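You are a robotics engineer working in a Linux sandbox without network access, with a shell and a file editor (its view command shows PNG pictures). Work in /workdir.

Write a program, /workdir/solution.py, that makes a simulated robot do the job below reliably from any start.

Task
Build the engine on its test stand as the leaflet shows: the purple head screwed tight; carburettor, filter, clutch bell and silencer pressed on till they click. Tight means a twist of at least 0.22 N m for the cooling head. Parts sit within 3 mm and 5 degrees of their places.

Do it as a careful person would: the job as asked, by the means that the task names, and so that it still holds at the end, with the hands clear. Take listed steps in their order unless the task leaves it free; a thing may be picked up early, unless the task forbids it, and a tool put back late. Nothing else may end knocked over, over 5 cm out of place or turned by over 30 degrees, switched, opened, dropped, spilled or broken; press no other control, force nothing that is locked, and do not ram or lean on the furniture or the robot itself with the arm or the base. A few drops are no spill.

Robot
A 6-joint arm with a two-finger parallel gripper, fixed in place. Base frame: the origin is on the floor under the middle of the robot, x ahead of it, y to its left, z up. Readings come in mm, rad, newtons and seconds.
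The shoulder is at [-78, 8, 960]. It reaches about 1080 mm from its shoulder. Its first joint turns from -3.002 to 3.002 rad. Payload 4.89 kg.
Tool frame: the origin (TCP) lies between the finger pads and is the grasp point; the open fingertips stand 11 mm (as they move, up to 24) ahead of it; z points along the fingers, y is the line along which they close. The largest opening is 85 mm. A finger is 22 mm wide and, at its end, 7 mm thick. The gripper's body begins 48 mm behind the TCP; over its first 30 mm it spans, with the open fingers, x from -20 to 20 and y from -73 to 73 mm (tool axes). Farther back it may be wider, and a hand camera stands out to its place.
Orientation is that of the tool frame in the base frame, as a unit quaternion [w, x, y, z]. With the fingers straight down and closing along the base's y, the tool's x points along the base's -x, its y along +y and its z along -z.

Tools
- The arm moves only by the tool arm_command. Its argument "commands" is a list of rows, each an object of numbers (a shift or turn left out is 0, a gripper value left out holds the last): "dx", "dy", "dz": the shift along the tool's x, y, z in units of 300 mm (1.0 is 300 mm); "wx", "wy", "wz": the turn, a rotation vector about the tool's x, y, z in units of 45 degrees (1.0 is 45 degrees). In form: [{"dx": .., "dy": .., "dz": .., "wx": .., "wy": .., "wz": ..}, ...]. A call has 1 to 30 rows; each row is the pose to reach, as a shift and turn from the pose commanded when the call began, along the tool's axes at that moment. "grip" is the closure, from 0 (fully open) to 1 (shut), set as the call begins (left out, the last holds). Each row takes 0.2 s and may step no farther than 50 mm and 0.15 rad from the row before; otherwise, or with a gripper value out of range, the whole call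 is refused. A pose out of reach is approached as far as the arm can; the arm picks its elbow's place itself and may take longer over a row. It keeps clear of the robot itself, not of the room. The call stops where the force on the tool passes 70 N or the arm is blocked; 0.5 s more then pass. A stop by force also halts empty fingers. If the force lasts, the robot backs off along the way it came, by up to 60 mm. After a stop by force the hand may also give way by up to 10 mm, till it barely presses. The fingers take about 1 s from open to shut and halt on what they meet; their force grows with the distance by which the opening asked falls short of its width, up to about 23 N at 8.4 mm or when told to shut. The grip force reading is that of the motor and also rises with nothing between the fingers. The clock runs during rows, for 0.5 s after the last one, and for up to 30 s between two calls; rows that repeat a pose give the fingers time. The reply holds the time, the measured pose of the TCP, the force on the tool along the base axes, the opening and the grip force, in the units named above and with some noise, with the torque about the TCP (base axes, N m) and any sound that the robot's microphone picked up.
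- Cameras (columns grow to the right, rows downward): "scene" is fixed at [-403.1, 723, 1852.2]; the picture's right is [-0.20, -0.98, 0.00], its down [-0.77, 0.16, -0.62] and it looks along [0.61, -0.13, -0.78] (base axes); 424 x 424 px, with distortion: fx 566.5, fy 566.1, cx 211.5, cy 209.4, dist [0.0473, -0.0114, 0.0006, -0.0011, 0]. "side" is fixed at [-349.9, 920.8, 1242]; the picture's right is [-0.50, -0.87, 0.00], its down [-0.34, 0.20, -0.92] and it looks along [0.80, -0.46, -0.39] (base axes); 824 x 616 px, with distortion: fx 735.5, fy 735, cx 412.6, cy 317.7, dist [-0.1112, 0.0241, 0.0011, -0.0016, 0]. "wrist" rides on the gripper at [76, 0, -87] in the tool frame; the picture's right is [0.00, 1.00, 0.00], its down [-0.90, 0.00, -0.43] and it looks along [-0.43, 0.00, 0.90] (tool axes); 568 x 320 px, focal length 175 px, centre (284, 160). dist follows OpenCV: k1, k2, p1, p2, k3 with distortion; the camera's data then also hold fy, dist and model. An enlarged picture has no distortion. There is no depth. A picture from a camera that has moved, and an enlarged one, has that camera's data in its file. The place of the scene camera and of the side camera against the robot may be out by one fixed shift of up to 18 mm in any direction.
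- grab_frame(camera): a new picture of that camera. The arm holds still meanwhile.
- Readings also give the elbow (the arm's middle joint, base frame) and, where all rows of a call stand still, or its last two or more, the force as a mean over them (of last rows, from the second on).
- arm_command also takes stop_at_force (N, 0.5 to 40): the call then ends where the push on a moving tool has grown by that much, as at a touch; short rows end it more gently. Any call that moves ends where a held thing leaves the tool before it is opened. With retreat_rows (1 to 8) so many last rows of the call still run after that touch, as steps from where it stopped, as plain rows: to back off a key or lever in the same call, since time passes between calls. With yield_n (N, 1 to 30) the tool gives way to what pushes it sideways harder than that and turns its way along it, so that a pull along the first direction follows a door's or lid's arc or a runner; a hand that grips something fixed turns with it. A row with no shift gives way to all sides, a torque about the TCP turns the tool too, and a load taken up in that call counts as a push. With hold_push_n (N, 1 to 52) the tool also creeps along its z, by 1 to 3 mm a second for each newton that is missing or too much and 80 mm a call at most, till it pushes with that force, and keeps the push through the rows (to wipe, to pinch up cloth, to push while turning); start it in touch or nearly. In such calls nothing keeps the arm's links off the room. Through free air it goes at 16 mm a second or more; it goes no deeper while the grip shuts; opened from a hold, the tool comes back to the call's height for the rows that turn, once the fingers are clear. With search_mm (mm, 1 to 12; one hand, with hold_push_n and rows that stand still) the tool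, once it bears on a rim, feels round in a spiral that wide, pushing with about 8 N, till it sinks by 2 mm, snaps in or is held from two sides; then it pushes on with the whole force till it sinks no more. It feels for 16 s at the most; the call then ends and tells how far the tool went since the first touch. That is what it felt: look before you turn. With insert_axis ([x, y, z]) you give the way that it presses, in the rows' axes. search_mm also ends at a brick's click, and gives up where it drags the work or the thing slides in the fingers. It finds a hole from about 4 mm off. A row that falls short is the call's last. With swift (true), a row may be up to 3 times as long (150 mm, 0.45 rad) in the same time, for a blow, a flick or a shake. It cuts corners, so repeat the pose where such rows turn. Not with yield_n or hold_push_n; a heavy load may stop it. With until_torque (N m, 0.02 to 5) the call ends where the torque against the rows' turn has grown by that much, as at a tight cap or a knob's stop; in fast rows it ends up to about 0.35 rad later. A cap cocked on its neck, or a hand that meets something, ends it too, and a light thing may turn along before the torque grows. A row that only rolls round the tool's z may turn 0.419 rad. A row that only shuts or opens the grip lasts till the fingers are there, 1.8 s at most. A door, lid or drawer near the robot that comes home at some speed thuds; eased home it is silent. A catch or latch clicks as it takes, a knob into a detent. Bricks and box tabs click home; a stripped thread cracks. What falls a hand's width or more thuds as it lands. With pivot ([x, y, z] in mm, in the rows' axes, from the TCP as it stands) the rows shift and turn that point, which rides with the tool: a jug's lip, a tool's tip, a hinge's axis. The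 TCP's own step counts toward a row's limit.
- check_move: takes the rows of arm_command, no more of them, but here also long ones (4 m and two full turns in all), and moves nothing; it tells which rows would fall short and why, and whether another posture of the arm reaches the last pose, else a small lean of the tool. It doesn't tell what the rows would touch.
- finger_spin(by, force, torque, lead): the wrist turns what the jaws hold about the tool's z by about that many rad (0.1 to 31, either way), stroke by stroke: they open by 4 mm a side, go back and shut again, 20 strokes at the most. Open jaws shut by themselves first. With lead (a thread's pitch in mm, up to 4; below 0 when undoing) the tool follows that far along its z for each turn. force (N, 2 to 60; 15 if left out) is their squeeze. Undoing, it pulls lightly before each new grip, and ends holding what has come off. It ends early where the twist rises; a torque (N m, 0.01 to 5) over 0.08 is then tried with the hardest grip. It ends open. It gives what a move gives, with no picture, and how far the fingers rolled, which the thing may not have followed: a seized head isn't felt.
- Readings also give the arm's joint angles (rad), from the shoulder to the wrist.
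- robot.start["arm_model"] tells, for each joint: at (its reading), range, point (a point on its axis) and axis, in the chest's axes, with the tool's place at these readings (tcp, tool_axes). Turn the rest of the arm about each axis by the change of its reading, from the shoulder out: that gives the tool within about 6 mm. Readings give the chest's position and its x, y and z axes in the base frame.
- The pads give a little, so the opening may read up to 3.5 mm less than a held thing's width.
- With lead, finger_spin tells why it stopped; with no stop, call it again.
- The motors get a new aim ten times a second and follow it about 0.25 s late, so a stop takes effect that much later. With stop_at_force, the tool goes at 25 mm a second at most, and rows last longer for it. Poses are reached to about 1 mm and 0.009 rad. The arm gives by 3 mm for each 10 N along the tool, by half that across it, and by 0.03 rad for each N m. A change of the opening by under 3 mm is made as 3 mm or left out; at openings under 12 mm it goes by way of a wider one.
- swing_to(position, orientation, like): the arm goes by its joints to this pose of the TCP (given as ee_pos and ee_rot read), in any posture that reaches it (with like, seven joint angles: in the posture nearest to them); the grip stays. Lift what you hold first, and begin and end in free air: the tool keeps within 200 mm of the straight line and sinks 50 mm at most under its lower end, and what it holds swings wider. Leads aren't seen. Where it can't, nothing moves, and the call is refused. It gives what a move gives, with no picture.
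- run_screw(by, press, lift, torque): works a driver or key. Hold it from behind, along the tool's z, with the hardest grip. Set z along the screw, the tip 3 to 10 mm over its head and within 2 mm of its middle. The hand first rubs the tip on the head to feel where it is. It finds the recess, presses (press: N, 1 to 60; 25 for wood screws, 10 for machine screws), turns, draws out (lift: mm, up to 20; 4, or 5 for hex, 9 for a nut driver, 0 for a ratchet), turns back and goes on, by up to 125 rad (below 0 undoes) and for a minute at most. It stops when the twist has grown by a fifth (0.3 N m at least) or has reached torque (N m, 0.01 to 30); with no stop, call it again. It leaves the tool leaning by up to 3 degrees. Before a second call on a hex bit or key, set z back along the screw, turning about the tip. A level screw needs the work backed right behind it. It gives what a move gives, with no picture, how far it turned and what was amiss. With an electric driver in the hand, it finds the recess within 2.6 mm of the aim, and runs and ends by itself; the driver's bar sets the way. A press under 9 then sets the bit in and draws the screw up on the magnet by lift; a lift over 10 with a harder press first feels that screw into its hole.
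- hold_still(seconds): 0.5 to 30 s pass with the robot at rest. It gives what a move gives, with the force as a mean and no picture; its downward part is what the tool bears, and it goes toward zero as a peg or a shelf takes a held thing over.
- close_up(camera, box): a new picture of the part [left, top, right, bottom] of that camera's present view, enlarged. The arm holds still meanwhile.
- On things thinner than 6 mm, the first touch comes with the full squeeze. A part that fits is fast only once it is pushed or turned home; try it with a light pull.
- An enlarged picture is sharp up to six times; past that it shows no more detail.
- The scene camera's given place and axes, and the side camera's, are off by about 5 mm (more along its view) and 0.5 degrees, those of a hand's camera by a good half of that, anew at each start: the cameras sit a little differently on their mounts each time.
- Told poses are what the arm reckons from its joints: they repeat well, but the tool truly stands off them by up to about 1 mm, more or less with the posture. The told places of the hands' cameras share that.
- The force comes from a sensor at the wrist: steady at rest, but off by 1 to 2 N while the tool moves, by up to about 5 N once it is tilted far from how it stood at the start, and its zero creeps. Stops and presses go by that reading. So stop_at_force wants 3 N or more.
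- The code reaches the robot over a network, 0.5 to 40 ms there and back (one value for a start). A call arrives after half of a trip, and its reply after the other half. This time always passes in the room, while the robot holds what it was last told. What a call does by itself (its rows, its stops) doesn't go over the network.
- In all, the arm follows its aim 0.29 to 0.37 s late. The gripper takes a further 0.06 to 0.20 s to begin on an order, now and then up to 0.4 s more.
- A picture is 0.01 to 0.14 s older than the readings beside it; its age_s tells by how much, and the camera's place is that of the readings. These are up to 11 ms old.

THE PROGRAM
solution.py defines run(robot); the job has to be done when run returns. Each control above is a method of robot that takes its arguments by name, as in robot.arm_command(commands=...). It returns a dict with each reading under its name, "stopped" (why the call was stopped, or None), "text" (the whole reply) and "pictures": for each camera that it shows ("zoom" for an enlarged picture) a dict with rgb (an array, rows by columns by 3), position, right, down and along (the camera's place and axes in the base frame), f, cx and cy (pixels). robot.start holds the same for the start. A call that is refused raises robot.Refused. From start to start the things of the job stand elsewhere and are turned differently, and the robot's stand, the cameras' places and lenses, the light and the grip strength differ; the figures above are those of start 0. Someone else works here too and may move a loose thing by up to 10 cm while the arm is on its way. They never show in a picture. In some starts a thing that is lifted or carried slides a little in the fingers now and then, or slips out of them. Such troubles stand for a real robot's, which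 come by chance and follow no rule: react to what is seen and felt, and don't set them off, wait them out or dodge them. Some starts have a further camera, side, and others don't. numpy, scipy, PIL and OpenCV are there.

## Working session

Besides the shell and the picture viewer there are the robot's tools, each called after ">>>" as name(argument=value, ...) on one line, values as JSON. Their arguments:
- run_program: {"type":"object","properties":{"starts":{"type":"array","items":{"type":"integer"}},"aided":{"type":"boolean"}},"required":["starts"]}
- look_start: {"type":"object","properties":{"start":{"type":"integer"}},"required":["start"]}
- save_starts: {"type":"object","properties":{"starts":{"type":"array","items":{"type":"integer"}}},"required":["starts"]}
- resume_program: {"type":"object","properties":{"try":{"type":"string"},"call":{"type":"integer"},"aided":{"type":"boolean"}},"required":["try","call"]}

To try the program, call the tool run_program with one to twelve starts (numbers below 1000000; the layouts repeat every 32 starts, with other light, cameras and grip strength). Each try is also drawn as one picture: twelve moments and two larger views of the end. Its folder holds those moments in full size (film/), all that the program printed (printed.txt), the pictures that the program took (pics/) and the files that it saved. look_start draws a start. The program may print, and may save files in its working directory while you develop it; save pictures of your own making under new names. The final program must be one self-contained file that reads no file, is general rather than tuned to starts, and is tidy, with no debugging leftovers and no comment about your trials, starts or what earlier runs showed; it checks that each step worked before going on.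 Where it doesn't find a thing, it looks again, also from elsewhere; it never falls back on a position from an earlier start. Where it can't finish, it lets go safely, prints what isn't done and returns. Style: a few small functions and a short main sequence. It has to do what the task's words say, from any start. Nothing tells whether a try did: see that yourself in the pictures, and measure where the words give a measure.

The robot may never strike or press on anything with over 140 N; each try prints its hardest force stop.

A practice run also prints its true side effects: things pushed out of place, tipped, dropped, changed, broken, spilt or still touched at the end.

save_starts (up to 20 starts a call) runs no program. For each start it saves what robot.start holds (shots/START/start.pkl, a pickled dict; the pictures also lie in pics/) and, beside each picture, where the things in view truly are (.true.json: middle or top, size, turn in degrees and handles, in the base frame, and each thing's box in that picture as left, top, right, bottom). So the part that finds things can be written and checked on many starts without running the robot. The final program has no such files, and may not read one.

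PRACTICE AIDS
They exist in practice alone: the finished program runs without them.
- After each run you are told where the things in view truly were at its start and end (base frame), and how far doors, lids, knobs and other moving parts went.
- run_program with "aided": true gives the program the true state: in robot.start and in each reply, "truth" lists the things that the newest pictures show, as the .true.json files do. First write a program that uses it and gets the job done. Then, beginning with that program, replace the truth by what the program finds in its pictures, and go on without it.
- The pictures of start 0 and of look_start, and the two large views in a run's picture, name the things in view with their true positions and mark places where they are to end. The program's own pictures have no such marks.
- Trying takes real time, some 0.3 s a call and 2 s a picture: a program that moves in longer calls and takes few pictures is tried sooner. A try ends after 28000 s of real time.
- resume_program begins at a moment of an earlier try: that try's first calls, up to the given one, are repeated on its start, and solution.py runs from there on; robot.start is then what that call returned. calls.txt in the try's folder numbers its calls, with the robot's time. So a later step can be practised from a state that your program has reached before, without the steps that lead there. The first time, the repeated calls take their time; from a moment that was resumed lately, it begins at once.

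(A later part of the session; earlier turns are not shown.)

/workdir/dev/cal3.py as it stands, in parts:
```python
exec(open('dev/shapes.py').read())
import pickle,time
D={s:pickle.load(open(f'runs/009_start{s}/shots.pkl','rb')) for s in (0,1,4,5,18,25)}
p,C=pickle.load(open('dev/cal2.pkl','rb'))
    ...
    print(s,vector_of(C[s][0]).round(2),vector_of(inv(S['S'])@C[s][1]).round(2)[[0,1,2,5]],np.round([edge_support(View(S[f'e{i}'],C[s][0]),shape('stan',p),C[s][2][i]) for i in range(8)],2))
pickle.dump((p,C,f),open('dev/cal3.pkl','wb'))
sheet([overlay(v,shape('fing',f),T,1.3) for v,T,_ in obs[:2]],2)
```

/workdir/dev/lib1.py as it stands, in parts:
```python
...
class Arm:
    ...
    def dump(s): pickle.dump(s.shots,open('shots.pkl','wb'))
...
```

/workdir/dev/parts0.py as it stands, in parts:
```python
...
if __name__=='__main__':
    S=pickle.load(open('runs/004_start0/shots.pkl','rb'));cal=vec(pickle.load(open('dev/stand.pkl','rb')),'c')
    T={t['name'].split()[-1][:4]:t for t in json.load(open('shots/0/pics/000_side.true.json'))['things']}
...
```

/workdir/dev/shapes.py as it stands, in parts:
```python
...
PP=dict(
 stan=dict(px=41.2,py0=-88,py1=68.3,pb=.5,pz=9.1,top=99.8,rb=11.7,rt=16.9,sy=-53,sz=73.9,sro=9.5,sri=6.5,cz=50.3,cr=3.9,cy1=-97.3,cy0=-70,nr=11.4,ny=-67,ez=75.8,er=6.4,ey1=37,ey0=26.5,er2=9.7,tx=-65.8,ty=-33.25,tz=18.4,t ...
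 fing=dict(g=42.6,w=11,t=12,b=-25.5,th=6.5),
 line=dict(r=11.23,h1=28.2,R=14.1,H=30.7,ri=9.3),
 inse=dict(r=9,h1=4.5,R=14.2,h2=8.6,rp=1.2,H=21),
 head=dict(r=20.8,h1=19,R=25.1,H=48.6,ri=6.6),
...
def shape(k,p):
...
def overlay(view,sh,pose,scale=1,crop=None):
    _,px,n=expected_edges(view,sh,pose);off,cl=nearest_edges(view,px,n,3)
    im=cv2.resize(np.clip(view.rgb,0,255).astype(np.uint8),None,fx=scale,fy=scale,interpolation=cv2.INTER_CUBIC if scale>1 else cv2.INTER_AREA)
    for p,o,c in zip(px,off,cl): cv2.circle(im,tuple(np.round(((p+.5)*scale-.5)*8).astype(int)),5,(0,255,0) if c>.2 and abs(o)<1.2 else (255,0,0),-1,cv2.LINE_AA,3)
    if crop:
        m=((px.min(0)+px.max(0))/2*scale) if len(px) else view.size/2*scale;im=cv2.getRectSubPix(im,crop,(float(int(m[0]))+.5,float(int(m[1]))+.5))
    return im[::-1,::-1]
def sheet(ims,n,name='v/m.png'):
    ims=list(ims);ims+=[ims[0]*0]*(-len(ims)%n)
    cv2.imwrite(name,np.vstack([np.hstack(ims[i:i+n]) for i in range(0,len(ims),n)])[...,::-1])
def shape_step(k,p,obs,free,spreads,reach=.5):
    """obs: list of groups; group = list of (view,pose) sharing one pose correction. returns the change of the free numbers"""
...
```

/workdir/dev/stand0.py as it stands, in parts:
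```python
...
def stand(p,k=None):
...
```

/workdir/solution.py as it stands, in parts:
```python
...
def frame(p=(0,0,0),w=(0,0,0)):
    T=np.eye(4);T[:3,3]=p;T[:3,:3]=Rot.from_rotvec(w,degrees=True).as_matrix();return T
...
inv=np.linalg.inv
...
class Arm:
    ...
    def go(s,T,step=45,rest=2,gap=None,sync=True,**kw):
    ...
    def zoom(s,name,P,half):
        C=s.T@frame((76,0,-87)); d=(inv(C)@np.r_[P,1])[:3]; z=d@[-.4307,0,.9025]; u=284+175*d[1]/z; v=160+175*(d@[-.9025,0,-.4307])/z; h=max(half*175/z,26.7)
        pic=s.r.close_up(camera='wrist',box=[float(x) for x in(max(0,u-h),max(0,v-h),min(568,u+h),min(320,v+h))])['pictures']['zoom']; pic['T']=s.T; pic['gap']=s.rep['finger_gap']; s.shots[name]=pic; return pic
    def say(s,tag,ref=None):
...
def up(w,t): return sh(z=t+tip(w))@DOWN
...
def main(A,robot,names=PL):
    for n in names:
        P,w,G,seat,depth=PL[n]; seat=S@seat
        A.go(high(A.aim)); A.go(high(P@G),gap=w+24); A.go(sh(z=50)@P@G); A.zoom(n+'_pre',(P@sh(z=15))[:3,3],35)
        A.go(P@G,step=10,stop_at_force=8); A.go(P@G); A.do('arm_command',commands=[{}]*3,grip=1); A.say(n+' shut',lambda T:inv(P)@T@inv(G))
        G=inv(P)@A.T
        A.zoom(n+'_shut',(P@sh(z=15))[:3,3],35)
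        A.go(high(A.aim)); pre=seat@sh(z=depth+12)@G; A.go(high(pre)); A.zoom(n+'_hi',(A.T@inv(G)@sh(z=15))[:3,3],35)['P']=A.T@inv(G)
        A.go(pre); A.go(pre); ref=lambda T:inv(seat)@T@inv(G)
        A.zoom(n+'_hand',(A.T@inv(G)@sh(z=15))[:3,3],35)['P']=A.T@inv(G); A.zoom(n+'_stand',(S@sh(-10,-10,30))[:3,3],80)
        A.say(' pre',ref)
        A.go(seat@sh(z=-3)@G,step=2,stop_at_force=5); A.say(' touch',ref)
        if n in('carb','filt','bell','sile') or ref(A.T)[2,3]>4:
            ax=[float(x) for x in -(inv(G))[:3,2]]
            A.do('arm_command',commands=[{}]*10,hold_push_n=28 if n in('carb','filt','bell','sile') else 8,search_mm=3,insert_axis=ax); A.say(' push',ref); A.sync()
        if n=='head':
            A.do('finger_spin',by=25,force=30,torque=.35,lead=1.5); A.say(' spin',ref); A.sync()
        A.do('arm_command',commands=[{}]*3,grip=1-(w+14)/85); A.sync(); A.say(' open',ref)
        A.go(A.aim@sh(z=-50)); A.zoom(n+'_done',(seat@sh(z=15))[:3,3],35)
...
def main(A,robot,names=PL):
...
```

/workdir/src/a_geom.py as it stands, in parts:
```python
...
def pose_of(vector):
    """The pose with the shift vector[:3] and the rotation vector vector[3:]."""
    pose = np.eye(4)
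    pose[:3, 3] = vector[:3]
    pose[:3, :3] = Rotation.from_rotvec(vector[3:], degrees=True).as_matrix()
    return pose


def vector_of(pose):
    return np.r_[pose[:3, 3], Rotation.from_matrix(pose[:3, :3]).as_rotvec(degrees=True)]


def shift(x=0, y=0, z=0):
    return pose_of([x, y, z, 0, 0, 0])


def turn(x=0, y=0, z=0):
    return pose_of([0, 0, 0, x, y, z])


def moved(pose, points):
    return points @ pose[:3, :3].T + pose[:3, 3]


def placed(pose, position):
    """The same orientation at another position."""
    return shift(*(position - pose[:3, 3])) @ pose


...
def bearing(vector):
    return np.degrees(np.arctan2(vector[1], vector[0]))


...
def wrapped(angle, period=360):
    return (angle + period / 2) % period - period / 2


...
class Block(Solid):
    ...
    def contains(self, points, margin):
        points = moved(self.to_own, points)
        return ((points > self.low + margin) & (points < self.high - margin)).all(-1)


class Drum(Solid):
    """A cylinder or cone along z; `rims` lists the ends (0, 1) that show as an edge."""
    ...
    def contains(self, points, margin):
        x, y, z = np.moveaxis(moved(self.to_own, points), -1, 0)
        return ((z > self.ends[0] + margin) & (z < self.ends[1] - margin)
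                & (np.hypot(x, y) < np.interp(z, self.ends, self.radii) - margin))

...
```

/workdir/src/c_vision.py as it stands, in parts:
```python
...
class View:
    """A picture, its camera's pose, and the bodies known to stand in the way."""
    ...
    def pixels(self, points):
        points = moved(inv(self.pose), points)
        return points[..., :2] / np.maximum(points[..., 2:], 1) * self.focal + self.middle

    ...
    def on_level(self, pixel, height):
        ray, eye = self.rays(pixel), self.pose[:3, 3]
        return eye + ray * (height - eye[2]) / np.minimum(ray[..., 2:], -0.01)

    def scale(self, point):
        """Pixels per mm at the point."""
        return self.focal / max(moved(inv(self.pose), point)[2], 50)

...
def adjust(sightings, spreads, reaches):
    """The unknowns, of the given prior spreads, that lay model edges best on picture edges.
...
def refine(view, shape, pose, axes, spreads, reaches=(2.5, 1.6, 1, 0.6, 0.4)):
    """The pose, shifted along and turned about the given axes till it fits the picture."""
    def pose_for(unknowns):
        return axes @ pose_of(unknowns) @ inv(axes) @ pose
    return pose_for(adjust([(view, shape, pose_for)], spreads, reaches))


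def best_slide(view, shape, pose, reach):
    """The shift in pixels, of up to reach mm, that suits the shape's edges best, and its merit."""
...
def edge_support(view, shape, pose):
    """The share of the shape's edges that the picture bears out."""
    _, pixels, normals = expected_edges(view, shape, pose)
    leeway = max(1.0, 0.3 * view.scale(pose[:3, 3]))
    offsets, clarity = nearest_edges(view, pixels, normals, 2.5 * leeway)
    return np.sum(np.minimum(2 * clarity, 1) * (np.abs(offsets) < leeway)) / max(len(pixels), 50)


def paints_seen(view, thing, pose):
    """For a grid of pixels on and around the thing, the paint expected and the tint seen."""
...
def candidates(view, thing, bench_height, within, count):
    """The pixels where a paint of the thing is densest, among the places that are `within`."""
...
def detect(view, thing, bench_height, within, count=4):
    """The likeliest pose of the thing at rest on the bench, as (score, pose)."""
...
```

View /workdir/v/m.png

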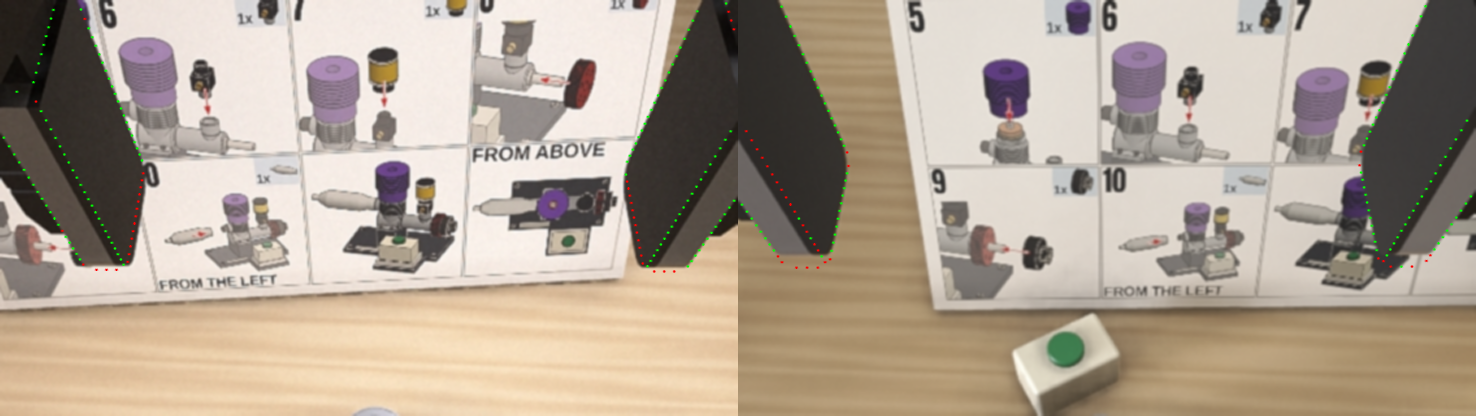

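```bash
cd /workdir && cat > dev/parts1.py <<'E'
exec(open('dev/shapes.py').read())
import pickle,time,json
from types import SimpleNamespace as NS
D={s:pickle.load(open(f'runs/009_start{s}/shots.pkl','rb')) for s in (0,1,4,5,18,25)}
_,C,_=pickle.load(open('dev/cal3.pkl','rb'))
S4=pickle.load(open('runs/004_start0/shots.pkl','rb'));S8=pickle.load(open('runs/008_start0/shots.pkl','rb'))
def tip(g): return np.interp(g,[0,17,34,51,68,85],[24.2,24.3,23.2,21,16.8,11])
def grip(g): return [Block((-11,g/2,tip(g)-37.5),(11,g/2+14,tip(g)),'black',place=turn(z=a)) for a in(0,180)]
def tp(k,t):
    if t['tilt']: return shift(*t['centre'])@turn(z=t['yaw']-90)@turn(x=90)@shift(z=-PP[k]['H']/2)
    return shift(*t['centre'][:2],740)@turn(z=t['yaw']+90)
ims=[];out={};tints={}
for k in 'tank line inse head carb filt flyw bell sile'.split():
    p=dict(PP[k]);obs=[]
    for s in D:
        if (s,k)!=(0,'tank'): obs.append([View(D[s][k],C[s][0]),tp(k,D[s]['truth'][k]),[1,1,.3,.02,.02,.5]])
    for i in range(4): obs.append([View(S4[f'{k}{i}'],C[0][0]),tp(k,D[0]['truth'][k]),[.7,.7,.3,.02,.02,.5]])
    n=len(obs)
    for e in('shut','hi','hand'):
        c=S8[f'{k}_{e}'];obs.append([View(c,C[0][0],[(grip(c['gap']),c['T'])]),c['P'],[.5,.5,.3,.1,.1,.5]])
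    for it in range(7):
        for o in obs: o[1]=refine(o[0],shape(k,p),o[1],shift(*o[1][:3,3]),np.array(o[2])*[1,1,.1,.2,.2,1],(2,1.3,.8,.5) if it==0 else (.5,))
        for kk,x in zip(list(p),shape_step(k,p,obs,list(p),None,.8 if it<3 else .5)): p[kk]+=x
    print(k,{a:round(float(v),2) for a,v in p.items()},np.round([edge_support(o[0],shape(k,p),o[1]) for o in obs],2));out[k]=p
    ims+=[overlay(obs[i][0],shape(k,p),obs[i][1],(.6 if k in 'tank head sile' else .8),(175,200)) for i in(n-3,n+2)]
    th=NS(shape=shape(k,p),centre=np.array([0,0,p['H']/2]),radius=dict(tank=39,line=21,inse=18,head=35,carb=21,filt=23,flyw=20.5,bell=20,sile=53)[k])
    for o in obs[:n]:
        pa,ti,sh=paints_seen(o[0],th,o[1])
        for a in set(pa): tints.setdefault((a,k if a!='wood' else ''),[]).append(ti[(pa==a)&sh])
pickle.dump(out,open('dev/parts1.pkl','wb'))
sheet(ims[::2]+ims[1::2],9)
for k in sorted(tints):
    t=np.vstack(tints[k]);print(*k,*np.percentile(t,[10,50,90],axis=0).T.round(2))
E
export OMP_NUM_THREADS=1; time python3 dev/parts1.py
```

```text
tank {'x': 16.68, 'y': 27.35, 'h': 38.5, 'r': 10.68, 'H': 44.2} [0.74 0.69 0.81 0.59 0.46 0.81 0.75 0.48 0.5  0.42 0.41 0.32]
line {'r': 11.37, 'h1': 28.05, 'R': 14.09, 'H': 30.33, 'ri': 9.37} [0.83 0.77 0.8  0.71 0.69 0.82 0.99 0.74 0.77 0.73 0.66 0.64 0.71]
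inse {'r': 9.01, 'h1': 4.39, 'R': 14.28, 'h2': 8.74, 'rp': 1.12, 'H': 20.91} [0.83 0.83 0.75 0.7  0.79 0.77 0.79 0.92 0.89 0.95 0.47 0.82 0.84]
head {'r': 21.28, 'h1': 19.33, 'R': 25.25, 'H': 48.43, 'ri': 6.73} [0.92 0.89 0.88 0.81 0.87 0.89 0.99 0.95 0.97 0.84 0.72 0.73 0.69]
carb {'r': 6.25, 'h1': 10.79, 'bx': 8.78, 'by': 10.72, 'h2': 25.82, 'rn': 6.88, 'H': 35.1, 'kz': 18.34, 'kr': 3.4, 'ky': 16.69} [0.81 0.79 0.84 0.75 0.8  0.78 0.71 0.74 0.81 0.8  0.51 0.46 0.46]
filt {'r': 10.68, 'h1': 9.87, 'R': 14.76, 'h2': 12.52, 'ry': 14.1, 'h3': 33.39, 'H': 35.01} [0.8  0.8  0.79 0.78 0.85 0.85 1.   0.74 0.81 0.75 0.68 0.63 0.66]
flyw {'R': 19.29, 'H': 11.76, 'ri': 4.02} [0.95 0.98 0.96 0.98 0.96 0.96 1.   0.93 1.   0.27 0.88 0.85 0.36]
bell {'R': 16.54, 'h': 13.47, 'rg': 8.9, 'H': 21.96, 'ri': 3.88} [0.82 0.76 0.84 0.74 0.75 0.83 0.76 0.63 0.73 0.74 0.4  0.6  0.63]
sile {'r': 9.75, 'h1': 15.33, 'h2': 27.16, 'R': 13.74, 'h3': 77.5, 'h4': 93.13, 'r4': 5.99, 'rp': 3.89, 'H': 103.36} [0.79 0.73 0.69 0.56 0.55 0.76 0.63 0.67 0.69 0.6  0.57 0.63 0.68]
black bell [-0.06  0.02  0.13] [-0.16 -0.02  0.13] [-1.89 -1.52 -0.91]
black carb [-0.11 -0.05  0.02] [-0.24 -0.17 -0.01] [-2.18 -1.84 -1.3 ]
black filt [-0.12 -0.08 -0.  ] [-0.26 -0.21 -0.08] [-2.1  -1.83 -1.64]
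brass carb [0.02 0.1  0.17] [0.17 0.44 0.59] [-0.94 -0.35  0.07]
brass line [0.08 0.16 0.25] [0.39 0.54 0.75] [-0.99 -0.53 -0.29]
copper inse [0.29 0.33 0.38] [0.21 0.25 0.37] [-0.83 -0.48 -0.27]
green tank [-0.84 -0.78 -0.51] [0.15 0.22 0.27] [-0.82 -0.56 -0.3 ]
purple head [0.32 0.4  0.48] [-1.09 -1.03 -0.74] [-1.45 -0.81 -0.26]
red flyw [0.81 1.12 1.21] [-0.08  0.13  0.3 ] [-1.04 -0.57 -0.13]
steel bell [-0.07  0.01  0.08] [-0.15 -0.03  0.11] [-1.96 -0.92 -0.3 ]
steel carb [-0.    0.02  0.05] [-0.03  0.02  0.08] [-1.72 -0.79 -0.46]
steel inse [-0.09  0.03  0.33] [-0.15 -0.04  0.22] [-1.   -0.57 -0.28]
steel sile [-0.13 -0.08 -0.  ] [-0.2  -0.13  0.  ] [-0.39 -0.13  0.17]
white tank [-0.12 -0.08  0.01] [-0.15 -0.08  0.04] [-0.38 -0.07  0.21]
wood  [-0.02  0.01  0.06] [-0.03  0.    0.08] [-0.63 -0.09  0.09]
yellow filt [0.05 0.12 0.16] [0.57 0.91 1.03] [-0.6  -0.29  0.07]
real	0m24.700s
user	0m24.287s
sys	0m0.318s
```

View /workdir/v/m.png

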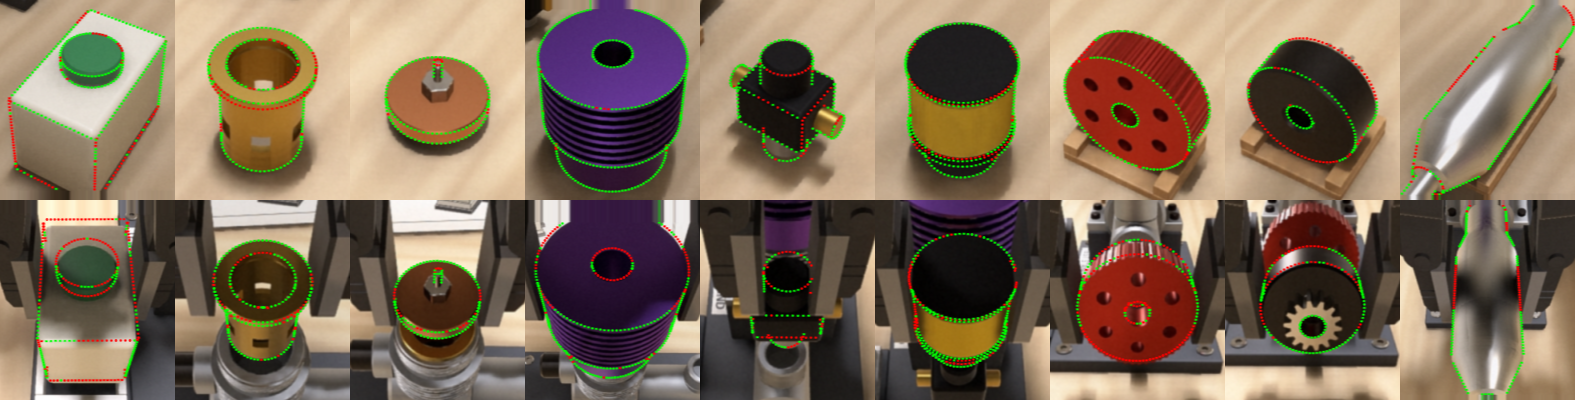

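```bash
cd /workdir && cat > src/b_things.py <<'E'
# ---------------------------------------------------------------- the hand and the things

DOWN = turn(y=180)      # fingers down, camera on the near side
BENCH_GUESS = 740       # height of a workbench; measured once the stand is found
PLAY = 14               # how much wider than a part the fingers open

# Redness, yellowness and brightness against the bench's wood: means, then spreads.
PAINTS = {
    "wood": ((0.01, 0.02, -0.25), (0.13, 0.18, 0.8)),
    "slate": ((-0.17, -0.3, -1.0), (0.17, 0.22, 0.8)),
    "black": ((-0.06, -0.15, -1.75), (0.25, 0.35, 0.75)),
    "white": ((-0.1, -0.15, 0.05), (0.12, 0.18, 0.7)),
    "steel": ((-0.08, -0.13, -0.4), (0.2, 0.3, 1.3)),
    "silver": ((-0.12, -0.2, -0.1), (0.11, 0.17, 0.8)),
    "brass": ((0.15, 0.55, -0.5), (0.17, 0.3, 0.9)),
    "yellow": ((0.12, 0.9, -0.25), (0.18, 0.42, 0.8)),
    "copper": ((0.34, 0.28, -0.45), (0.16, 0.22, 0.8)),
    "green": ((-0.75, 0.2, -0.55), (0.38, 0.3, 0.8)),
    "purple": ((0.4, -1.0, -0.8), (0.3, 0.5, 1.2)),
    "red": ((1.08, 0.12, -0.55), (0.45, 0.4, 1.0)),
}


def fingertip(gap):
    """How far the fingertips stand ahead of the TCP at this opening."""
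    return np.interp(gap, [17, 34, 51, 68, 85], [24.3, 23.2, 21, 16.8, 11])


def hand_shape(gap):
    side, tip = gap / 2, fingertip(gap)
    finger = [((-11, side, tip - 38), (11, side + 7, tip)),
              ((-8, side + 5, tip - 38), (8, side + 16, tip - 6)),
              ((-14, side + 2, tip - 55), (14, side + 31, tip - 32)),
              ((-20, side / 2 + 5, -95), (20, side / 2 + 52, tip - 52))]
    return [*(Block(*box, "black", place=turn(z=way)) for box in finger for way in (0, 180)),
            Drum((-200, -75), 39, "black"), Block((40, -22, -125), (106, 22, -77), "black")]


@dataclass(eq=False)
class Grip:
    """A way to hold a part: at `height` on its axis, which the fingertips pass by `past`."""
    width: float
    height: float
    past: float
    lean: float = 0         # of the hand, from the part's axis
    spin: float = 0         # of the hand, about the part's axis

    @cached_property
    def pose(self):
        """The tool's pose in the part's frame."""
        return (turn(z=self.spin) @ shift(z=self.height) @ turn(y=self.lean)
                @ shift(z=fingertip(self.width) - self.past) @ DOWN)


@dataclass(eq=False)
class Thing:
    name: str
    shape: list
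    centre: np.ndarray
    radius: float           # of a ball round the centre that takes it in
    telling: tuple          # the paints by which it is sought
    rests: list             # (attitude, height of the centre) in which it may lie


@dataclass(eq=False)
class Part(Thing):
    """A part's origin is the middle of its leading end; it goes on along its own -z."""
    grips: list
    twins: list             # the turns that leave it looking the same
    seat: np.ndarray        # its final pose on the stand
    depth: float            # its way from first touch to the seat
    joint: str              # "loose", "thread" or "click"
    standoff: float = 12    # from where it is offered to its first touch


def middle(length):
    return np.array([0, 0, length / 2])


def spins(step, span=360):
    return [turn(z=angle) for angle in range(0, span, step)]


def resting(height, tilt=0, step=360, span=360):
    return [(spin @ turn(y=-tilt), height) for spin in spins(step, span)]


def level(y, z, way):
    """A frame on the stand whose z runs level, along way * y, and whose x points up."""
    return shift(0, y, z) @ turn(z=-90 * way) @ turn(y=-90)


# The stand's frame lies on the bench under the cylinder: x away from the tray, z up.
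STAND = Thing(
    "test stand",
    [Block((-41.25, -88.4, 1.2), (41.25, 68.5, 9.1), "slate", bevel=1),
     Block((-90, -68, 0), (-39, 2, 9.4), "slate", edged=False),
     Block((-38.45, 1.8, 8.1), (-29.3, 51.3, 9.1), "white"),
     Block((-26, -16, 8), (26, 16, 49), "slate", edged=False),
     Drum((-20, 20), 19, "steel", place=level(0, 50, 1), edged=False),
     Drum((50, 86), 20, "steel", edged=False),
     Drum((80, 99.5), 16.9, "steel", bevel=1.5),
     Drum((10, 66.9), 11.4, "steel", bevel=1.5, place=level(0, 50.2, -1)),
     Drum((60, 97.3), 3.9, "steel", bevel=1, place=level(0, 50.2, -1)),
     Drum((55, 73.7), 9.3, "steel", rims=(1,), bevel=1, place=shift(y=-53)),
     Drum((10, 26.6), 9.8, "steel", bevel=0.8, place=level(0, 75.7, 1)),
     Drum((20, 37.15), 6.35, "black", bevel=0.8, place=level(0, 75.7, 1)),
     Block((-87, -65.35, 9.1), (-44.8, -1.4, 18.5), "white", bevel=0.5),
     Block((-83, -61.3, 9.1), (-48.8, -5.45, 18.5), "white", hole=True),
     Drum((68, 99.5), 11.75, "steel", rims=(1,), hole=True),
     Drum((63, 73.7), 6.4, "steel", rims=(1,), hole=True, place=shift(y=-53))],
    np.array([-10, -15, 10]), 100, ("slate",), resting(10, step=8))

TANK = Part(
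    "fuel tank",
    [Block((-16.7, -27.4, 0), (16.7, 27.4, 38.5), "white", bevel=2.2),
     Drum((38.5, 44.2), 10.7, "green", bevel=0.6)],
    middle(44), 39, ("green", "white"), resting(22, step=10, span=180),
    grips=[Grip(34, 30, 8, spin=90), Grip(55.5, 30, 8)], twins=spins(180),
    seat=shift(-65.9, -33.4, 9.1), depth=9.4, joint="loose")
LINER = Part(
    "cylinder liner",
    [Drum((0, 29), 11.35, "brass", rims=(0,), bevel=0.5), Drum((28.05, 30.4), 14.1, "brass", bevel=0.3),
     Drum((0, 30.4), 9.35, "brass", hole=True)],
    middle(30.4), 21, ("brass",), resting(15.2),
    grips=[Grip(28.5, 28, 2.5)], twins=spins(15),
    seat=shift(z=71.5), depth=27.5, joint="loose")
INSERT = Part(
    "glow plug insert",
    [Drum((0, 6), 9, "copper", rims=(0,), bevel=0.5), Drum((4.4, 8.75), 14.3, "copper", bevel=0.4),
     Drum((8, 15), 4.3, "steel", edged=False), Drum((14, 21), 1.15, "steel", rims=(1,))],
    middle(21), 18, ("copper",), resting(10.5),
    grips=[Grip(28.7, 6.5, 2.5)], twins=spins(15),
    seat=shift(z=97.6), depth=4.2, joint="loose")
HEAD = Part(
    "cooling head",
    [Drum((0, 20), 21.3, "purple", rims=(0,), bevel=0.5), Drum((19.3, 48.45), 25.25, "purple", bevel=0.4),
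     Drum((0, 48.45), 6.7, "purple", rims=(1,), hole=True)],
    middle(48.4), 35, ("purple",), resting(24.2),
    grips=[Grip(51.5, 36, 9)], twins=spins(15),
    seat=shift(z=92.8), depth=4.2, joint="thread", standoff=28)
CARBURETTOR = Part(
    "carburettor",
    [Drum((0, 12), 6.25, "steel", rims=(0,), bevel=0.5),
     Drum((-16.7, 16.7), 3.4, "brass", bevel=0.5, place=level(0, 18.3, 1)),
     Block((-8.8, -10.7, 10.8), (8.8, 10.7, 25.8), "black", bevel=1.8),
     Drum((24, 35.1), 6.85, "black", rims=(1,), bevel=1)],
    middle(35), 21, ("black",), resting(17.5, step=15, span=180),
    grips=[Grip(13.6, 30.5, 3.5, spin=spin) for spin in (0, -25, 25)], twins=spins(180),
    seat=shift(0, -53, 63.1) @ turn(z=90), depth=10.6, joint="click")
FILTER = Part(
    "air filter",
    [Drum((0, 11), 10.7, "black", rims=(0,), bevel=0.5), Drum((9.9, 12.5), 14.75, "black", bevel=0.5),
     Drum((12.5, 33.4), 14.1, "yellow"), Drum((33.4, 35), 14.75, "black", bevel=0.5)],
    middle(35), 23, ("black", "yellow"), resting(17.5),
    grips=[Grip(29.3, 24, 9)], twins=spins(15),
    seat=shift(0, -53, 90) @ turn(z=90), depth=9.4, joint="click")
FLYWHEEL = Part(
    "flywheel",
    [Drum((0, 11.75), 19.35, "red"), Drum((0, 11.75), 4, "red", hole=True)],
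    middle(11.75), 20.5, ("red",), resting(22.5, 90, step=15, span=180),
    grips=[Grip(39.2, 7, 9, lean=65)], twins=[np.eye(4), shift(z=11.75) @ turn(x=180)],
    seat=level(-70.8, 50.2, -1), depth=27, joint="loose")
BELL = Part(
    "clutch bell",
    [Drum((0, 13.5), 16.55, "black", bevel=1), Drum((13.5, 22), 8.9, "steel", edged=False),
     Drum((0, 22), 3.9, "black", hole=True)],
    middle(22), 20, ("black",), resting(19.7, 90, step=15),
    grips=[Grip(33.5, 14.5, 9, lean=65)], twins=[np.eye(4)],
    seat=level(-82.6, 50.2, -1), depth=16, joint="click")
SILENCER = Part(
    "silencer",
    [Drum((0, 15.3), 9.75, "silver", rims=(0,)), Drum((15.3, 27.2), (9.75, 13.7), "silver", rims=()),
     Drum((27.2, 77.5), 13.7, "silver", rims=()), Drum((77.5, 93.1), (13.7, 6), "silver", rims=(1,)),
     Drum((93.1, 103.4), 3.9, "silver", rims=(1,))],
    middle(103.4), 53, ("silver",), resting(16.7, 90, step=8),
    grips=[Grip(27.3, 46, 8, lean=90)], twins=[np.eye(4)],
    seat=level(26.9, 75.7, 1), depth=9.8, joint="click")

PARTS = [TANK, LINER, INSERT, HEAD, CARBURETTOR, FILTER, FLYWHEEL, BELL, SILENCER]


E
cat > src/d_arm.py <<'E'
# ---------------------------------------------------------------- the arm

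class Trouble(Exception):
    """A step did not work out."""


class Arm:
    """Moves by absolute poses. `pose` is the tool's measured pose, `aim` the commanded one."""

    def __init__(self, robot):
        self.robot, self.sounds, self.mount = robot, [], np.eye(4)
        self.aim = np.eye(4)
        self.read(robot.start)
        self.aim = self.pose
        self.camera = View(robot.start["pictures"]["wrist"])
        self.camera.pose = inv(self.pose) @ self.camera.pose

    def read(self, reply):
        w, x, y, z = reply["ee_rot"]
        self.pose = pose_of([*reply["ee_pos"], *Rotation.from_quat([x, y, z, w]).as_rotvec(True)])
        self.gap, self.force = reply["finger_gap"], np.array(reply["ft_force"])
        self.sounds += [str(reply["heard"])] if reply.get("heard") else []
        slack = np.repeat([0.7, 0.3], 3)
        self.aim = self.pose @ pose_of(np.clip(vector_of(inv(self.pose) @ self.aim), -slack, slack))
        return reply

    def command(self, steps, **options):
        units = np.repeat([300, 45], 3)
        rows = [dict(zip(("dx", "dy", "dz", "wx", "wy", "wz"), (step / units).tolist())) for step in steps]
        reply = self.robot.arm_command(commands=rows, **options)
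        self.aim = self.aim @ pose_of(steps[-1])
        return self.read(reply)

    def stay(self, rows, **options):
        return self.command(np.zeros((rows, 6)), **options)

    def slide(self, goal, pace, settle=0, **options):
        """Goes straight toward the goal at `pace` mm a row; tells whether nothing stopped it."""
        while True:
            way = vector_of(inv(self.aim) @ goal)
            count = int(max(norm(way[:3]) / pace, norm(way[3:]) / min(pace, 8))) + 1
            shares = np.minimum(np.arange(1, count + settle + 1) / count, 1)[:30]
            if self.command(np.outer(shares, way), **options)["stopped"]:
                return False
            if count <= 30:
                return True

    def move(self, goal, pace=40, settle=2, **options):
        """A move through free air, which has to arrive."""
        self.slide(goal, pace, settle, **options)
        if norm(vector_of(inv(self.pose) @ goal)) > 6:
            raise Trouble("the hand did not get where it was sent")

    def travel(self, goal, height):
        """Up to the height, across, and down; a wide turn goes the way that the wrist allows."""
        start, end = (placed(pose, [*pose[:2, 3], max(height, pose[2, 3])]) for pose in (self.aim, goal))
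        twist = wrist_angle(end) - wrist_angle(start)
        halfway = placed(turn(z=twist / 2) @ start, (start[:3, 3] + end[:3, 3]) / 2)
        for stop in (start, halfway, end) if abs(twist) > 120 else (start, end):
            if min(norm(vector_of(inv(stop) @ other)) for other in (self.aim, goal)) > 1:
                self.move(stop, settle=0)
        self.move(goal)

    def open_to(self, gap):
        self.stay(1, grip=float(np.clip(1 - gap / 85, 0, 1)))

    def push(self, direction, force, rows, **options):
        axis = (self.aim[:3, :3].T @ direction).tolist()
        return self.stay(rows, hold_push_n=force, insert_axis=axis, **options)

    def ease(self):
        """Backs off by as much as the arm has given, so that it does not spring when it lets go."""
        for _ in range(4):
            if norm(self.force) > 4:
                give = self.aim[:3, :3].T @ self.force * [0.15, 0.15, 0.3]
                self.command(np.tile([*give, 0, 0, 0], (2, 1)))

    def picture(self, box, obstacles=()):
        box = np.clip(box, 0, np.tile(self.camera.size, 2)).tolist()
        picture = self.robot.close_up(camera="wrist", box=box)["pictures"]["zoom"]
        return View(picture, self.mount, [(hand_shape(self.gap), self.pose), *obstacles])

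    def look(self, point, radius, obstacles=()):
        """An enlarged view of what lies within the radius round the point."""
        point = moved(inv(self.pose), point)
        half = np.minimum(max(radius * self.camera.scale(point), 27) * np.array([1.775, 1]),
                          self.camera.size / 2)
        pixel = np.clip(self.camera.pixels(point), half, self.camera.size - half)
        return self.picture([*(pixel - half), *(pixel + half)], obstacles)


def heading(tool):
    """The bearing toward which the hand's camera looks."""
    return wrapped(bearing(tool[:, 1]) - 90)


def wrist_angle(tool):
    return wrapped(heading(tool) - bearing(tool[:, 3]))


E
cat > src/e_job.py <<'E'
# ---------------------------------------------------------------- finding things

class Bench:
    """What is known of the work: the stand's pose, and those of loose and fitted parts."""

    def __init__(self):
        self.stand, self.loose, self.fitted = None, {}, []

    @property
    def height(self):
        return self.stand[2, 3]

    def bodies(self, but=None):
        return [(STAND.shape, self.stand),
                *((part.shape, self.stand @ part.seat) for part in self.fitted if part is not but),
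                *((part.shape, pose) for part, pose in self.loose.items() if part is not but)]

    def within(self, points):
        """Which points lie on the part of the bench that the arm can work on."""
        x, y, _ = np.moveaxis(moved(inv(self.stand), points), -1, 0)
        return (x > -330) & (x < 220) & (y > -470) & (y < 340)

    def room(self, shape, pose, but=None):
        """About how many mm, up to 12, the shape keeps clear of the bench and all on it."""
        points = moved(pose, np.vstack([moved(s.place, s.creases[0][::4]) for s in shape]))
        near = [(solid, moved(inv(at), points)) for body, at in self.bodies(but)
                for solid in body if not solid.hole]
        for margin in (12, 8, 4, 1) if points[:, 2].min() > self.height + 1 else ():
            if not any(solid.contains(local, -margin).any() for solid, local in near):
                return margin
        return 0


def spot(arm, overview, thing, height, within):
    """The pose of the thing, from enlarged views of likely places in the overview, or None."""
    best = (0.2, None)
    for pixel in candidates(overview, thing, height, within, 8):
        point = overview.on_level(pixel, height + thing.rests[0][1])
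        view = arm.look(point, 1.6 * thing.radius)
        best = max(best, detect(view, thing, height, around(point, thing.radius), 1), key=lambda f: f[0])
        if best[0] > 0.5:
            break
    return best[1]


def around(point, radius):
    return lambda points: norm(points[..., :2] - point[:2], axis=-1) < radius


def find_stand(arm):
    """The stand's rough pose, sought from above the place that the scene camera is aimed at."""
    scene = View(arm.robot.start["pictures"]["scene"])
    centre = scene.on_level(scene.middle, BENCH_GUESS)
    for aside in (0, 150, -80):
        vantage = shift(*centre) @ turn(z=bearing(centre)) @ shift(-20, aside, 330) @ DOWN
        arm.travel(vantage, BENCH_GUESS + 280)
        pose = spot(arm, arm.picture([0, 0, 568, 320]), STAND, BENCH_GUESS, around(centre, 450))
        if pose is not None:
            return pose
    raise Trouble("the test stand was not found")


def calibrate(arm, stand):
    """Finds how the hand's camera truly sits and returns the stand's pose, from six views of it."""
    views = []
    for x, y, way, lean in ((-20, -40, -90, 0), (-20, 10, -60, 35), (-45, -10, 0, 35),
                            (20, -10, 0, 0), (-20, -40, 60, 35), (-20, 30, 90, 0)):
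        arm.move(stand @ shift(x, y, 180) @ turn(z=way) @ turn(y=-lean) @ DOWN, settle=3)
        views.append(arm.look(moved(stand, np.array([-15, -10, 35])), 90))

    def seen_from(i):
        camera = views[i].pose
        return lambda u: (camera @ inv(camera @ pose_of(u[:6])) @ stand
                          @ pose_of(u[6:12] + u[12 + 6 * i:18 + 6 * i]))
    sightings = [(view, STAND.shape, seen_from(i)) for i, view in enumerate(views)]
    mount, place, joint_play = (3, 3, 5, 0.3, 0.3, 0.3), (8, 8, 8, 0, 0, 2), (0.4,) * 3 + (0.03,) * 3
    found = adjust(sightings, mount + place + joint_play * len(views), (12, 9, 6, 4, 2.5, 1.5, 1, 0.6, 0.5))
    if np.median([edge_support(view, shape, pose_for(found)) for view, shape, pose_for in sightings]) < 0.55:
        raise Trouble("the views of the test stand do not agree")
    arm.mount = arm.mount @ pose_of(found[:6])
    return stand @ pose_of(found[6:12])


def survey(arm, bench, wanted):
    """Notes where all loose parts lie, looking from further places until the wanted one is seen."""
    bench.loose = {}
    for x, y, z, way in ((-80, -20, 330, 0), (20, 150, 260, -40), (20, -170, 260, 40), (-170, 0, 280, 0)):
        arm.travel(bench.stand @ shift(x, y, z) @ turn(z=way) @ DOWN, bench.height + 200)
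        arm.open_to(85)
        overview = arm.picture([40, 0, 528, 275])
        for part in PARTS:
            if part not in bench.fitted and part not in bench.loose:
                pose = spot(arm, overview, part, bench.height, bench.within)
                if pose is not None:
                    bench.loose[part] = pose
        if wanted in bench.loose:
            return
    raise Trouble("it was not found")


def look_again(arm, bench, part):
    """Updates the pose of a loose part from where the hand is now."""
    centre = moved(bench.loose.pop(part), part.centre)
    view = arm.look(centre, 1.3 * part.radius + 10, bench.bodies())
    score, pose = detect(view, part, bench.height, around(centre, part.radius), 2)
    if score < 0.15:
        raise Trouble("it is no longer where it was seen")
    bench.loose[part] = pose


# ---------------------------------------------------------------- picking up

def choose_grip(bench, part, like):
    """The grip and the tool's pose for it that leave most room and turn least from `like`."""
    options = []
    for grip, twin in product(part.grips, part.twins):
        tool = bench.loose[part] @ twin @ grip.pose
        if abs(wrist_angle(tool)) < 140:
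            room = bench.room(hand_shape(grip.width + PLAY), tool, part)
            merit = room - abs(wrapped(heading(tool) - like)) / 45 - part.grips.index(grip) * 1.5
            options += [(merit, grip, tool)] if room else []
    if not options:
        raise Trouble("there is no room to grip it")
    return max(options, key=lambda option: option[0])[1:]


def pick(arm, bench, part):
    """Takes the part from the bench; returns the grip and the part's pose in the tool's frame."""
    if part not in bench.loose:
        survey(arm, bench, part)
    upright = part.seat[2, 2] > 0.5
    like = heading(bench.stand @ (DOWN if upright else part.seat @ part.grips[0].pose))
    for _ in range(3):
        grip, tool = choose_grip(bench, part, like)
        above = shift(z=45) @ tool
        arm.open_to(grip.width + PLAY)
        arm.travel(above, bench.height + 190)
        look_again(arm, bench, part)
        same_grip, tool = choose_grip(bench, part, heading(tool))
        if same_grip is grip and norm(vector_of(inv(above) @ shift(z=45) @ tool)) < 20:
            break
    else:
        raise Trouble("it does not stay in one place")
    arm.move(shift(z=30) @ tool, settle=0)
    arm.move(tool, pace=4, settle=1, stop_at_force=6)
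    arm.open_to(0)
    pose = bench.loose.pop(part)
    if abs(arm.gap - grip.width) > 3:
        arm.open_to(grip.width + PLAY)
        raise Trouble("the fingers did not close on it")
    hold = inv(arm.pose) @ tool @ inv(grip.pose)
    return grip, shift(y=-hold[1, 3]) @ hold


def check_hold(arm, part, grip, hold):
    """The part's pose in the tool's frame as the camera sees it now, for it may have slid."""
    if arm.gap < grip.width - 8:
        raise Trouble("it slipped out of the fingers")
    view = arm.look(moved(arm.pose @ hold, part.centre), part.radius + 8)
    pads = arm.pose @ shift(z=fingertip(arm.gap) - grip.past)
    trials = []
    for swing in (0, -10, 10, -22, 22):
        pose = pads @ turn(y=swing) @ inv(pads) @ arm.pose @ hold
        centre = moved(pose, part.centre)
        slide = best_slide(view, part.shape, pose, 10)[0] / view.scale(centre)
        for start in [shift(*view.pose[:3, 1] * slide[1]) @ pose] + [pose] * (swing == 0):
            fit = refine(view, part.shape, start, pads, (2, 0.3, 2, 0.3, 3, 0.5))
            change = norm(vector_of(inv(pads) @ fit @ inv(arm.pose @ hold) @ pads))
            trials.append((edge_support(view, part.shape, fit) - 0.01 * min(change, 6), fit))
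    support, pose = max(trials, key=lambda trial: trial[0])
    if support < 0.25:
        raise Trouble("it cannot be made out between the fingers")
    return inv(arm.pose) @ pose


def carry(arm, bench, part, hold, goal):
    """Takes the held part to the goal, no higher than it has to go."""
    tool, hand = goal @ inv(hold), hand_shape(arm.gap)
    way = vector_of(inv(arm.aim) @ tool)
    path = [arm.aim @ pose_of(share * way) for share in np.linspace(0, 1, 24)]
    for height in bench.height + np.arange(110, 230, 15):
        poses = [placed(pose, [*pose[:2, 3], height]) for pose in path]
        if height >= tool[2, 3] and all(
                min(bench.room(hand, pose), bench.room(part.shape, pose @ hold)) >= 8 for pose in poses):
            break
    arm.travel(tool, height)


# ---------------------------------------------------------------- fitting

def sight_stand(arm, bench, held):
    """The stand's pose as seen from the arm's present posture."""
    view = arm.look(moved(bench.stand, np.array([-10, -15, 30])), 80, [*bench.bodies()[1:], *held])
    pose = refine(view, STAND.shape, bench.stand, bench.stand, (1, 1, 0.3, 0, 0, 0))
    return pose if edge_support(view, STAND.shape, pose) > 0.4 else bench.stand


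def way_left(arm, seat, hold):
    """How far the held part still is from its seat, along its axis."""
    return (inv(seat) @ arm.pose @ hold)[2, 3]


def line_up(arm, goal, hold):
    """Brings the held part to the goal, as nearly as the arm's steps allow."""
    arm.move(goal @ inv(hold), pace=10)
    for _ in range(2):
        error = goal[:3, :2] @ (inv(goal) @ arm.pose @ hold)[:2, 3]
        if norm(error) > 0.5:
            arm.move(shift(*-error) @ arm.aim)


def advance(arm, seat, hold):
    """Goes on toward the seat until something is felt."""
    arm.slide(shift(*-seat[:3, 2] * (way_left(arm, seat, hold) + 3)) @ arm.aim, 2, stop_at_force=5)


def feel_in(arm, part, seat, hold):
    """Puts a round part in or on, feeling for the opening if it bears on the rim."""
    entered = part.depth + 1.3 if part.joint == "thread" else max(part.depth / 2, part.depth - 5)
    line_up(arm, seat @ shift(z=part.depth + part.standoff - 8), hold)
    advance(arm, seat, hold)
    for search in ({}, {"search_mm": 3}):
        if way_left(arm, seat, hold) > entered:
            arm.push(-seat[:3, 2], 7, 4, **search)
    arm.ease()
    if 5 < way_left(arm, seat, hold) < entered:
        advance(arm, seat, hold)
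    return way_left(arm, seat, hold) < min(entered, 8)


def set_in_tray(arm, part, seat, hold):
    """Dips a corner of the tank into the tray, slides it into the tray's corner and levels it."""
    corner = shift(*part.shape[0].low)

    def tool(inset, height, tilt):
        return seat @ corner @ shift(inset, inset, height) @ turn(tilt, -1.4 * tilt) @ inv(corner) @ inv(hold)
    arm.move(tool(3, part.depth + 3, 4), pace=10)
    arm.slide(tool(3, part.depth - 2.5, 4), 1, stop_at_force=4)
    arm.slide(tool(-1.2, part.depth - 2.5, 4), 1)
    arm.slide(tool(-1.2, part.depth - 2.5, 0), 0.7)
    arm.slide(tool(0, -2, 0), 1, stop_at_force=7)
    return way_left(arm, seat, hold) < 3


def press_home(arm, seat):
    for force in (20, 26, 32):
        arm.push(-seat[:3, 2], force, 8)
        if any("snap" in sound or "click" in sound for sound in arm.sounds):
            return
    raise Trouble("it did not click")


def screw_tight(arm):
    for _ in range(4):
        reply = arm.read(arm.robot.finger_spin(by=25, force=30, torque=0.35, lead=1.2))
        if "torque asked for" in str(reply["stopped"]):
            return
    raise Trouble("it did not get tight")


def let_go(arm, grip):
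    arm.ease()
    arm.open_to(grip.width + PLAY)
    arm.move(arm.aim @ shift(z=-45), pace=20)


def is_seated(arm, bench, part):
    """Whether the camera sees the part at its place."""
    seat = sight_stand(arm, bench, [(part.shape, bench.stand @ part.seat)]) @ part.seat
    view = arm.look(moved(seat, part.centre), part.radius + 8, bench.bodies(part))
    pose = refine(view, part.shape, seat, seat, (0.2, 0.2, 3, 0.5, 0.5, 3))
    error = vector_of(inv(seat) @ pose)
    return edge_support(view, part.shape, pose) > 0.3 and norm(error[:3]) < 2.5 and norm(error[3:]) < 4.5


def fit_part(arm, bench, part):
    grip, hold = pick(arm, bench, part)
    arm.sounds.clear()
    offered = part.seat @ shift(z=part.depth + part.standoff)
    carry(arm, bench, part, hold, bench.stand @ offered)
    for _ in range(4):
        hold = check_hold(arm, part, grip, hold)
        seat = sight_stand(arm, bench, [(part.shape, arm.pose @ hold)]) @ part.seat
        if (set_in_tray if part is TANK else feel_in)(arm, part, seat, hold):
            break
        arm.move(bench.stand @ offered @ inv(hold), pace=5)
    else:
        raise Trouble("it does not go into its place")
    if part.joint == "click":
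        press_home(arm, seat)
    if part.joint == "thread":
        screw_tight(arm)
    let_go(arm, grip)
    if not is_seated(arm, bench, part):
        print("NOT SEATED", part.name)
    bench.fitted.append(part)


def run(robot):
    arm, bench = Arm(robot), Bench()
    try:
        bench.stand = calibrate(arm, find_stand(arm))
        for part in PARTS:
            for attempt in range(3):
                try:
                    fit_part(arm, bench, part)
                    break
                except Trouble as trouble:
                    print(f"{part.name}: {trouble}")
                    if attempt == 2 or "does not go" in str(trouble) or "click" in str(trouble) or "made out" in str(trouble) or "not found" in str(trouble):
                        raise
    except (Trouble, robot.Refused) as trouble:
        print(f"Stopped: {trouble}. Not done:", ", ".join(p.name for p in PARTS if p not in bench.fitted))
E
cat > dev/hooks.py <<'E'


# ======== dev logging (not part of the program)
import time as _time, pickle as _pickle, traceback as _tb
_LOG=[None]; _ST={'n':0,'t':0,'dump':[]}
def _log(*a):
    if _LOG[0]: print(f"[{_ST['n']}|{_ST['t']:.0f}]",*a,file=_LOG[0],flush=True)
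def _f(v,d=1): return '('+' '.join(f'{x:.{d}f}' for x in np.ravel(v))+')'
class _Proxy:
    def __init__(s,r): s._r=r; s.start=r.start; s.Refused=r.Refused
    def __getattr__(s,n):
        f=getattr(s._r,n)
        def g(**k):
            r=f(**k); _ST['n']+=1; _ST['t']=r.get('t',_ST['t'])
            if r.get('truth'): _ST['truth']={t['name']:t for t in r['truth']}
            if n not in('close_up','grab_frame','check_move'):
                ex='|'.join(l for l in r['text'].split('\n') if not l.startswith(('t:','ee_','ft_','wrist_t','finger_gap','grip_force','joint','elbow','chest','mean')))
                o={a:b for a,b in k.items() if a not in('commands','insert_axis')}
                _log('   .' if not(ex or 'hold_push_n' in o) else '   !',n[:3],len(k.get('commands',[])),o or '',_f(r['ee_pos']),'F',_f(r['ft_force']),'g',r['finger_gap'],r['grip_force'],ex)
            if n=='close_up': _ST['pic']=r['pictures']['zoom']
            return r
        return g
def _wrap(name,post):
    f=globals()[name]
    def g(*a,**k):
        r=f(*a,**k); post(r,*a); return r
    globals()[name]=g
def _keep(kind,arm,**k): _ST['dump'].append(dict(kind=kind,n=_ST['n'],pose=arm.pose,gap=arm.gap,mount=arm.mount,cam={a:b for a,b in _ST['pic'].items() if a!='rgb'},png=cv2.imencode('.png',_ST['pic']['rgb'])[1],**k))
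_wrap('edge_support',lambda r,*a:_ST.setdefault('es',[]).append(r))
def _es(n=1): return f"{max(_ST['es'][-n:]):.2f}"
_wrap('detect',lambda r,v,th,*a:_log('  detect',th.name,f'{r[0]:.2f}',*([_f(moved(r[1],th.centre)),'ax',_f(r[1][:3,2],2),'yaw %.1f'%bearing(r[1][:,1])] if r[1] is not None else [])))
_wrap('calibrate',lambda r,arm,s:_log('CAL',_f(vector_of(arm.mount),2),_f(vector_of(r)),'rough off',_f(vector_of(inv(r)@s)),_f(_ST['es'][-6:],2)))
_wrap('pick',lambda r,arm,b,p,*a:_log('PICK',p.name,'gap',arm.gap,'wrist %.0f'%wrist_angle(arm.pose),'spin',r[0].spin,'lean',r[0].lean,_f(vector_of(r[1]@r[0].pose))))
def _ch(r,arm,p,g,h,*a):
    P=shift(z=fingertip(arm.gap)-g.past); _log(' HOLD',p.name,_f(vector_of(inv(P)@r@inv(h)@P)),_es(6),'gap',arm.gap); _keep('hold',arm,part=p.name,grip=vars(g),hold=h,res=r)
_wrap('check_hold',_ch)
_wrap('sight_stand',lambda r,arm,b,*a:_log('  sight',_f(vector_of(inv(b.stand)@r)[:3]),_es()))
for _n in('feel_in','set_in_tray'): _wrap(_n,lambda r,arm,p,seat,h:_log(' IN',p.name,r,_f(vector_of(inv(seat)@arm.pose@h))))
_wrap('advance',lambda r,arm,seat,h:_log('  adv',_f(vector_of(inv(seat)@arm.pose@h))))
_wrap('refine',lambda r,v,s,p,*a:_ST.__setitem__('ref',vector_of(inv(p)@r)))
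def _se(r,arm,b,p): _log(' SEATED',p.name,r,_f(_ST['ref']),_es()); _keep('seated',arm,part=p.name,stand=b.stand,fitted=[q.name for q in b.fitted])
_wrap('is_seated',_se)
_run=run
def run(robot):
    import builtins
    _LOG[0]=open('log.txt','w'); t=_time.time()
    globals()['print']=lambda *a,**k:builtins.print(*a,**k) if k else (_log('SAY',*a),builtins.print(f"[{_ST['n']}]",*a))
    try: _run(_Proxy(robot))
    except Exception: _log(_tb.format_exc()); raise
    finally: _log('END real %.0f cpu %.0f'%(_time.time()-t,_time.process_time())); _pickle.dump(_ST['dump'],open('dump.pkl','wb'))
E
cat > mk.sh <<'E'
#!/bin/bash
cd /workdir; cat src/[a-e]_*.py > main.py; cat main.py "$@" > solution.py; python3 -c "import solution"
E
chmod +x mk.sh; ./mk.sh dev/hooks.py
cat > dev/t.py <<'E'
import sys;sys.path.insert(0,'.')
from main import *
import pickle,time
_,C,_=pickle.load(open('dev/cal3.pkl','rb'))
for s in (1,5,25):
    S=pickle.load(open(f'runs/009_start{s}/shots.pkl','rb'));b=Bench();b.stand=C[s][1]
    v=View(S['full']);t=time.time();sc,p=detect(v,STAND,740,around(b.stand[:3,3],450));print(s,'stand',round(sc,2),vector_of(inv(b.stand)@p).round(1),round(time.time()-t,1))
    v=View(S['full'],C[s][0]);row=[]
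    for P in PARTS:
        k=P.name.split()[-1][:4];c=np.array(S['truth'][k]['centre'])
        d=[norm(v.on_level(px,c[2])-c) for px in candidates(v,P,740,b.within,8)]
        t=time.time();sc,p=detect(View(S[k],C[s][0]),P,b.height,around(c,30),1)
        row.append(f"{k}:#{np.argmin(d)}/{min(d):.0f} {sc:.2f} e{norm((moved(p,P.centre)-c)[:2]):.1f} {time.time()-t:.1f}s")
    print(*row,sep=' | ')
E
python3 dev/t.py
```

```text
1 stand 0.7 [-3.   1.1  0.5  0.  -0.   0.4] 21.5
tank:#7/100 0.62 e1.6 0.4s | line:#1/8 0.70 e1.1 0.2s | inse:#1/7 0.73 e0.8 0.2s | head:#0/8 0.87 e1.7 0.2s | carb:#0/1 0.69 e1.0 0.3s | filt:#1/10 0.72 e1.0 0.2s | flyw:#0/1 0.76 e0.2 0.2s | bell:#2/3 0.55 e0.1 0.3s | sile:#6/2 0.67 e0.2 0.4s
5 stand 0.63 [-0.8  0.3 -0.4  0.  -0.   0.6] 20.1
tank:#0/16 0.76 e1.5 0.4s | line:#2/5 0.62 e0.5 0.2s | inse:#0/11 0.68 e0.5 0.2s | head:#0/10 0.80 e1.3 0.2s | carb:#2/1 0.62 e1.0 0.3s | filt:#0/4 0.71 e0.8 0.3s | flyw:#0/2 0.73 e1.5 0.3s | bell:#4/1 0.47 e0.6 0.4s | sile:#3/154 0.44 e0.5 0.6s
25 stand 0.8 [ 2.3 -4.4  0.4 -0.  -0.  -0.2] 17.2
tank:#0/13 0.55 e1.1 0.4s | line:#0/6 0.72 e1.2 0.2s | inse:#1/9 0.67 e0.9 0.2s | head:#0/2 0.84 e1.7 0.2s | carb:#1/0 0.69 e0.9 0.3s | filt:#0/6 0.74 e1.2 0.2s | flyw:#0/2 0.74 e1.0 0.2s | bell:#2/3 0.59 e0.7 0.3s | sile:#5/155 0.58 e0.8 0.5s
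```

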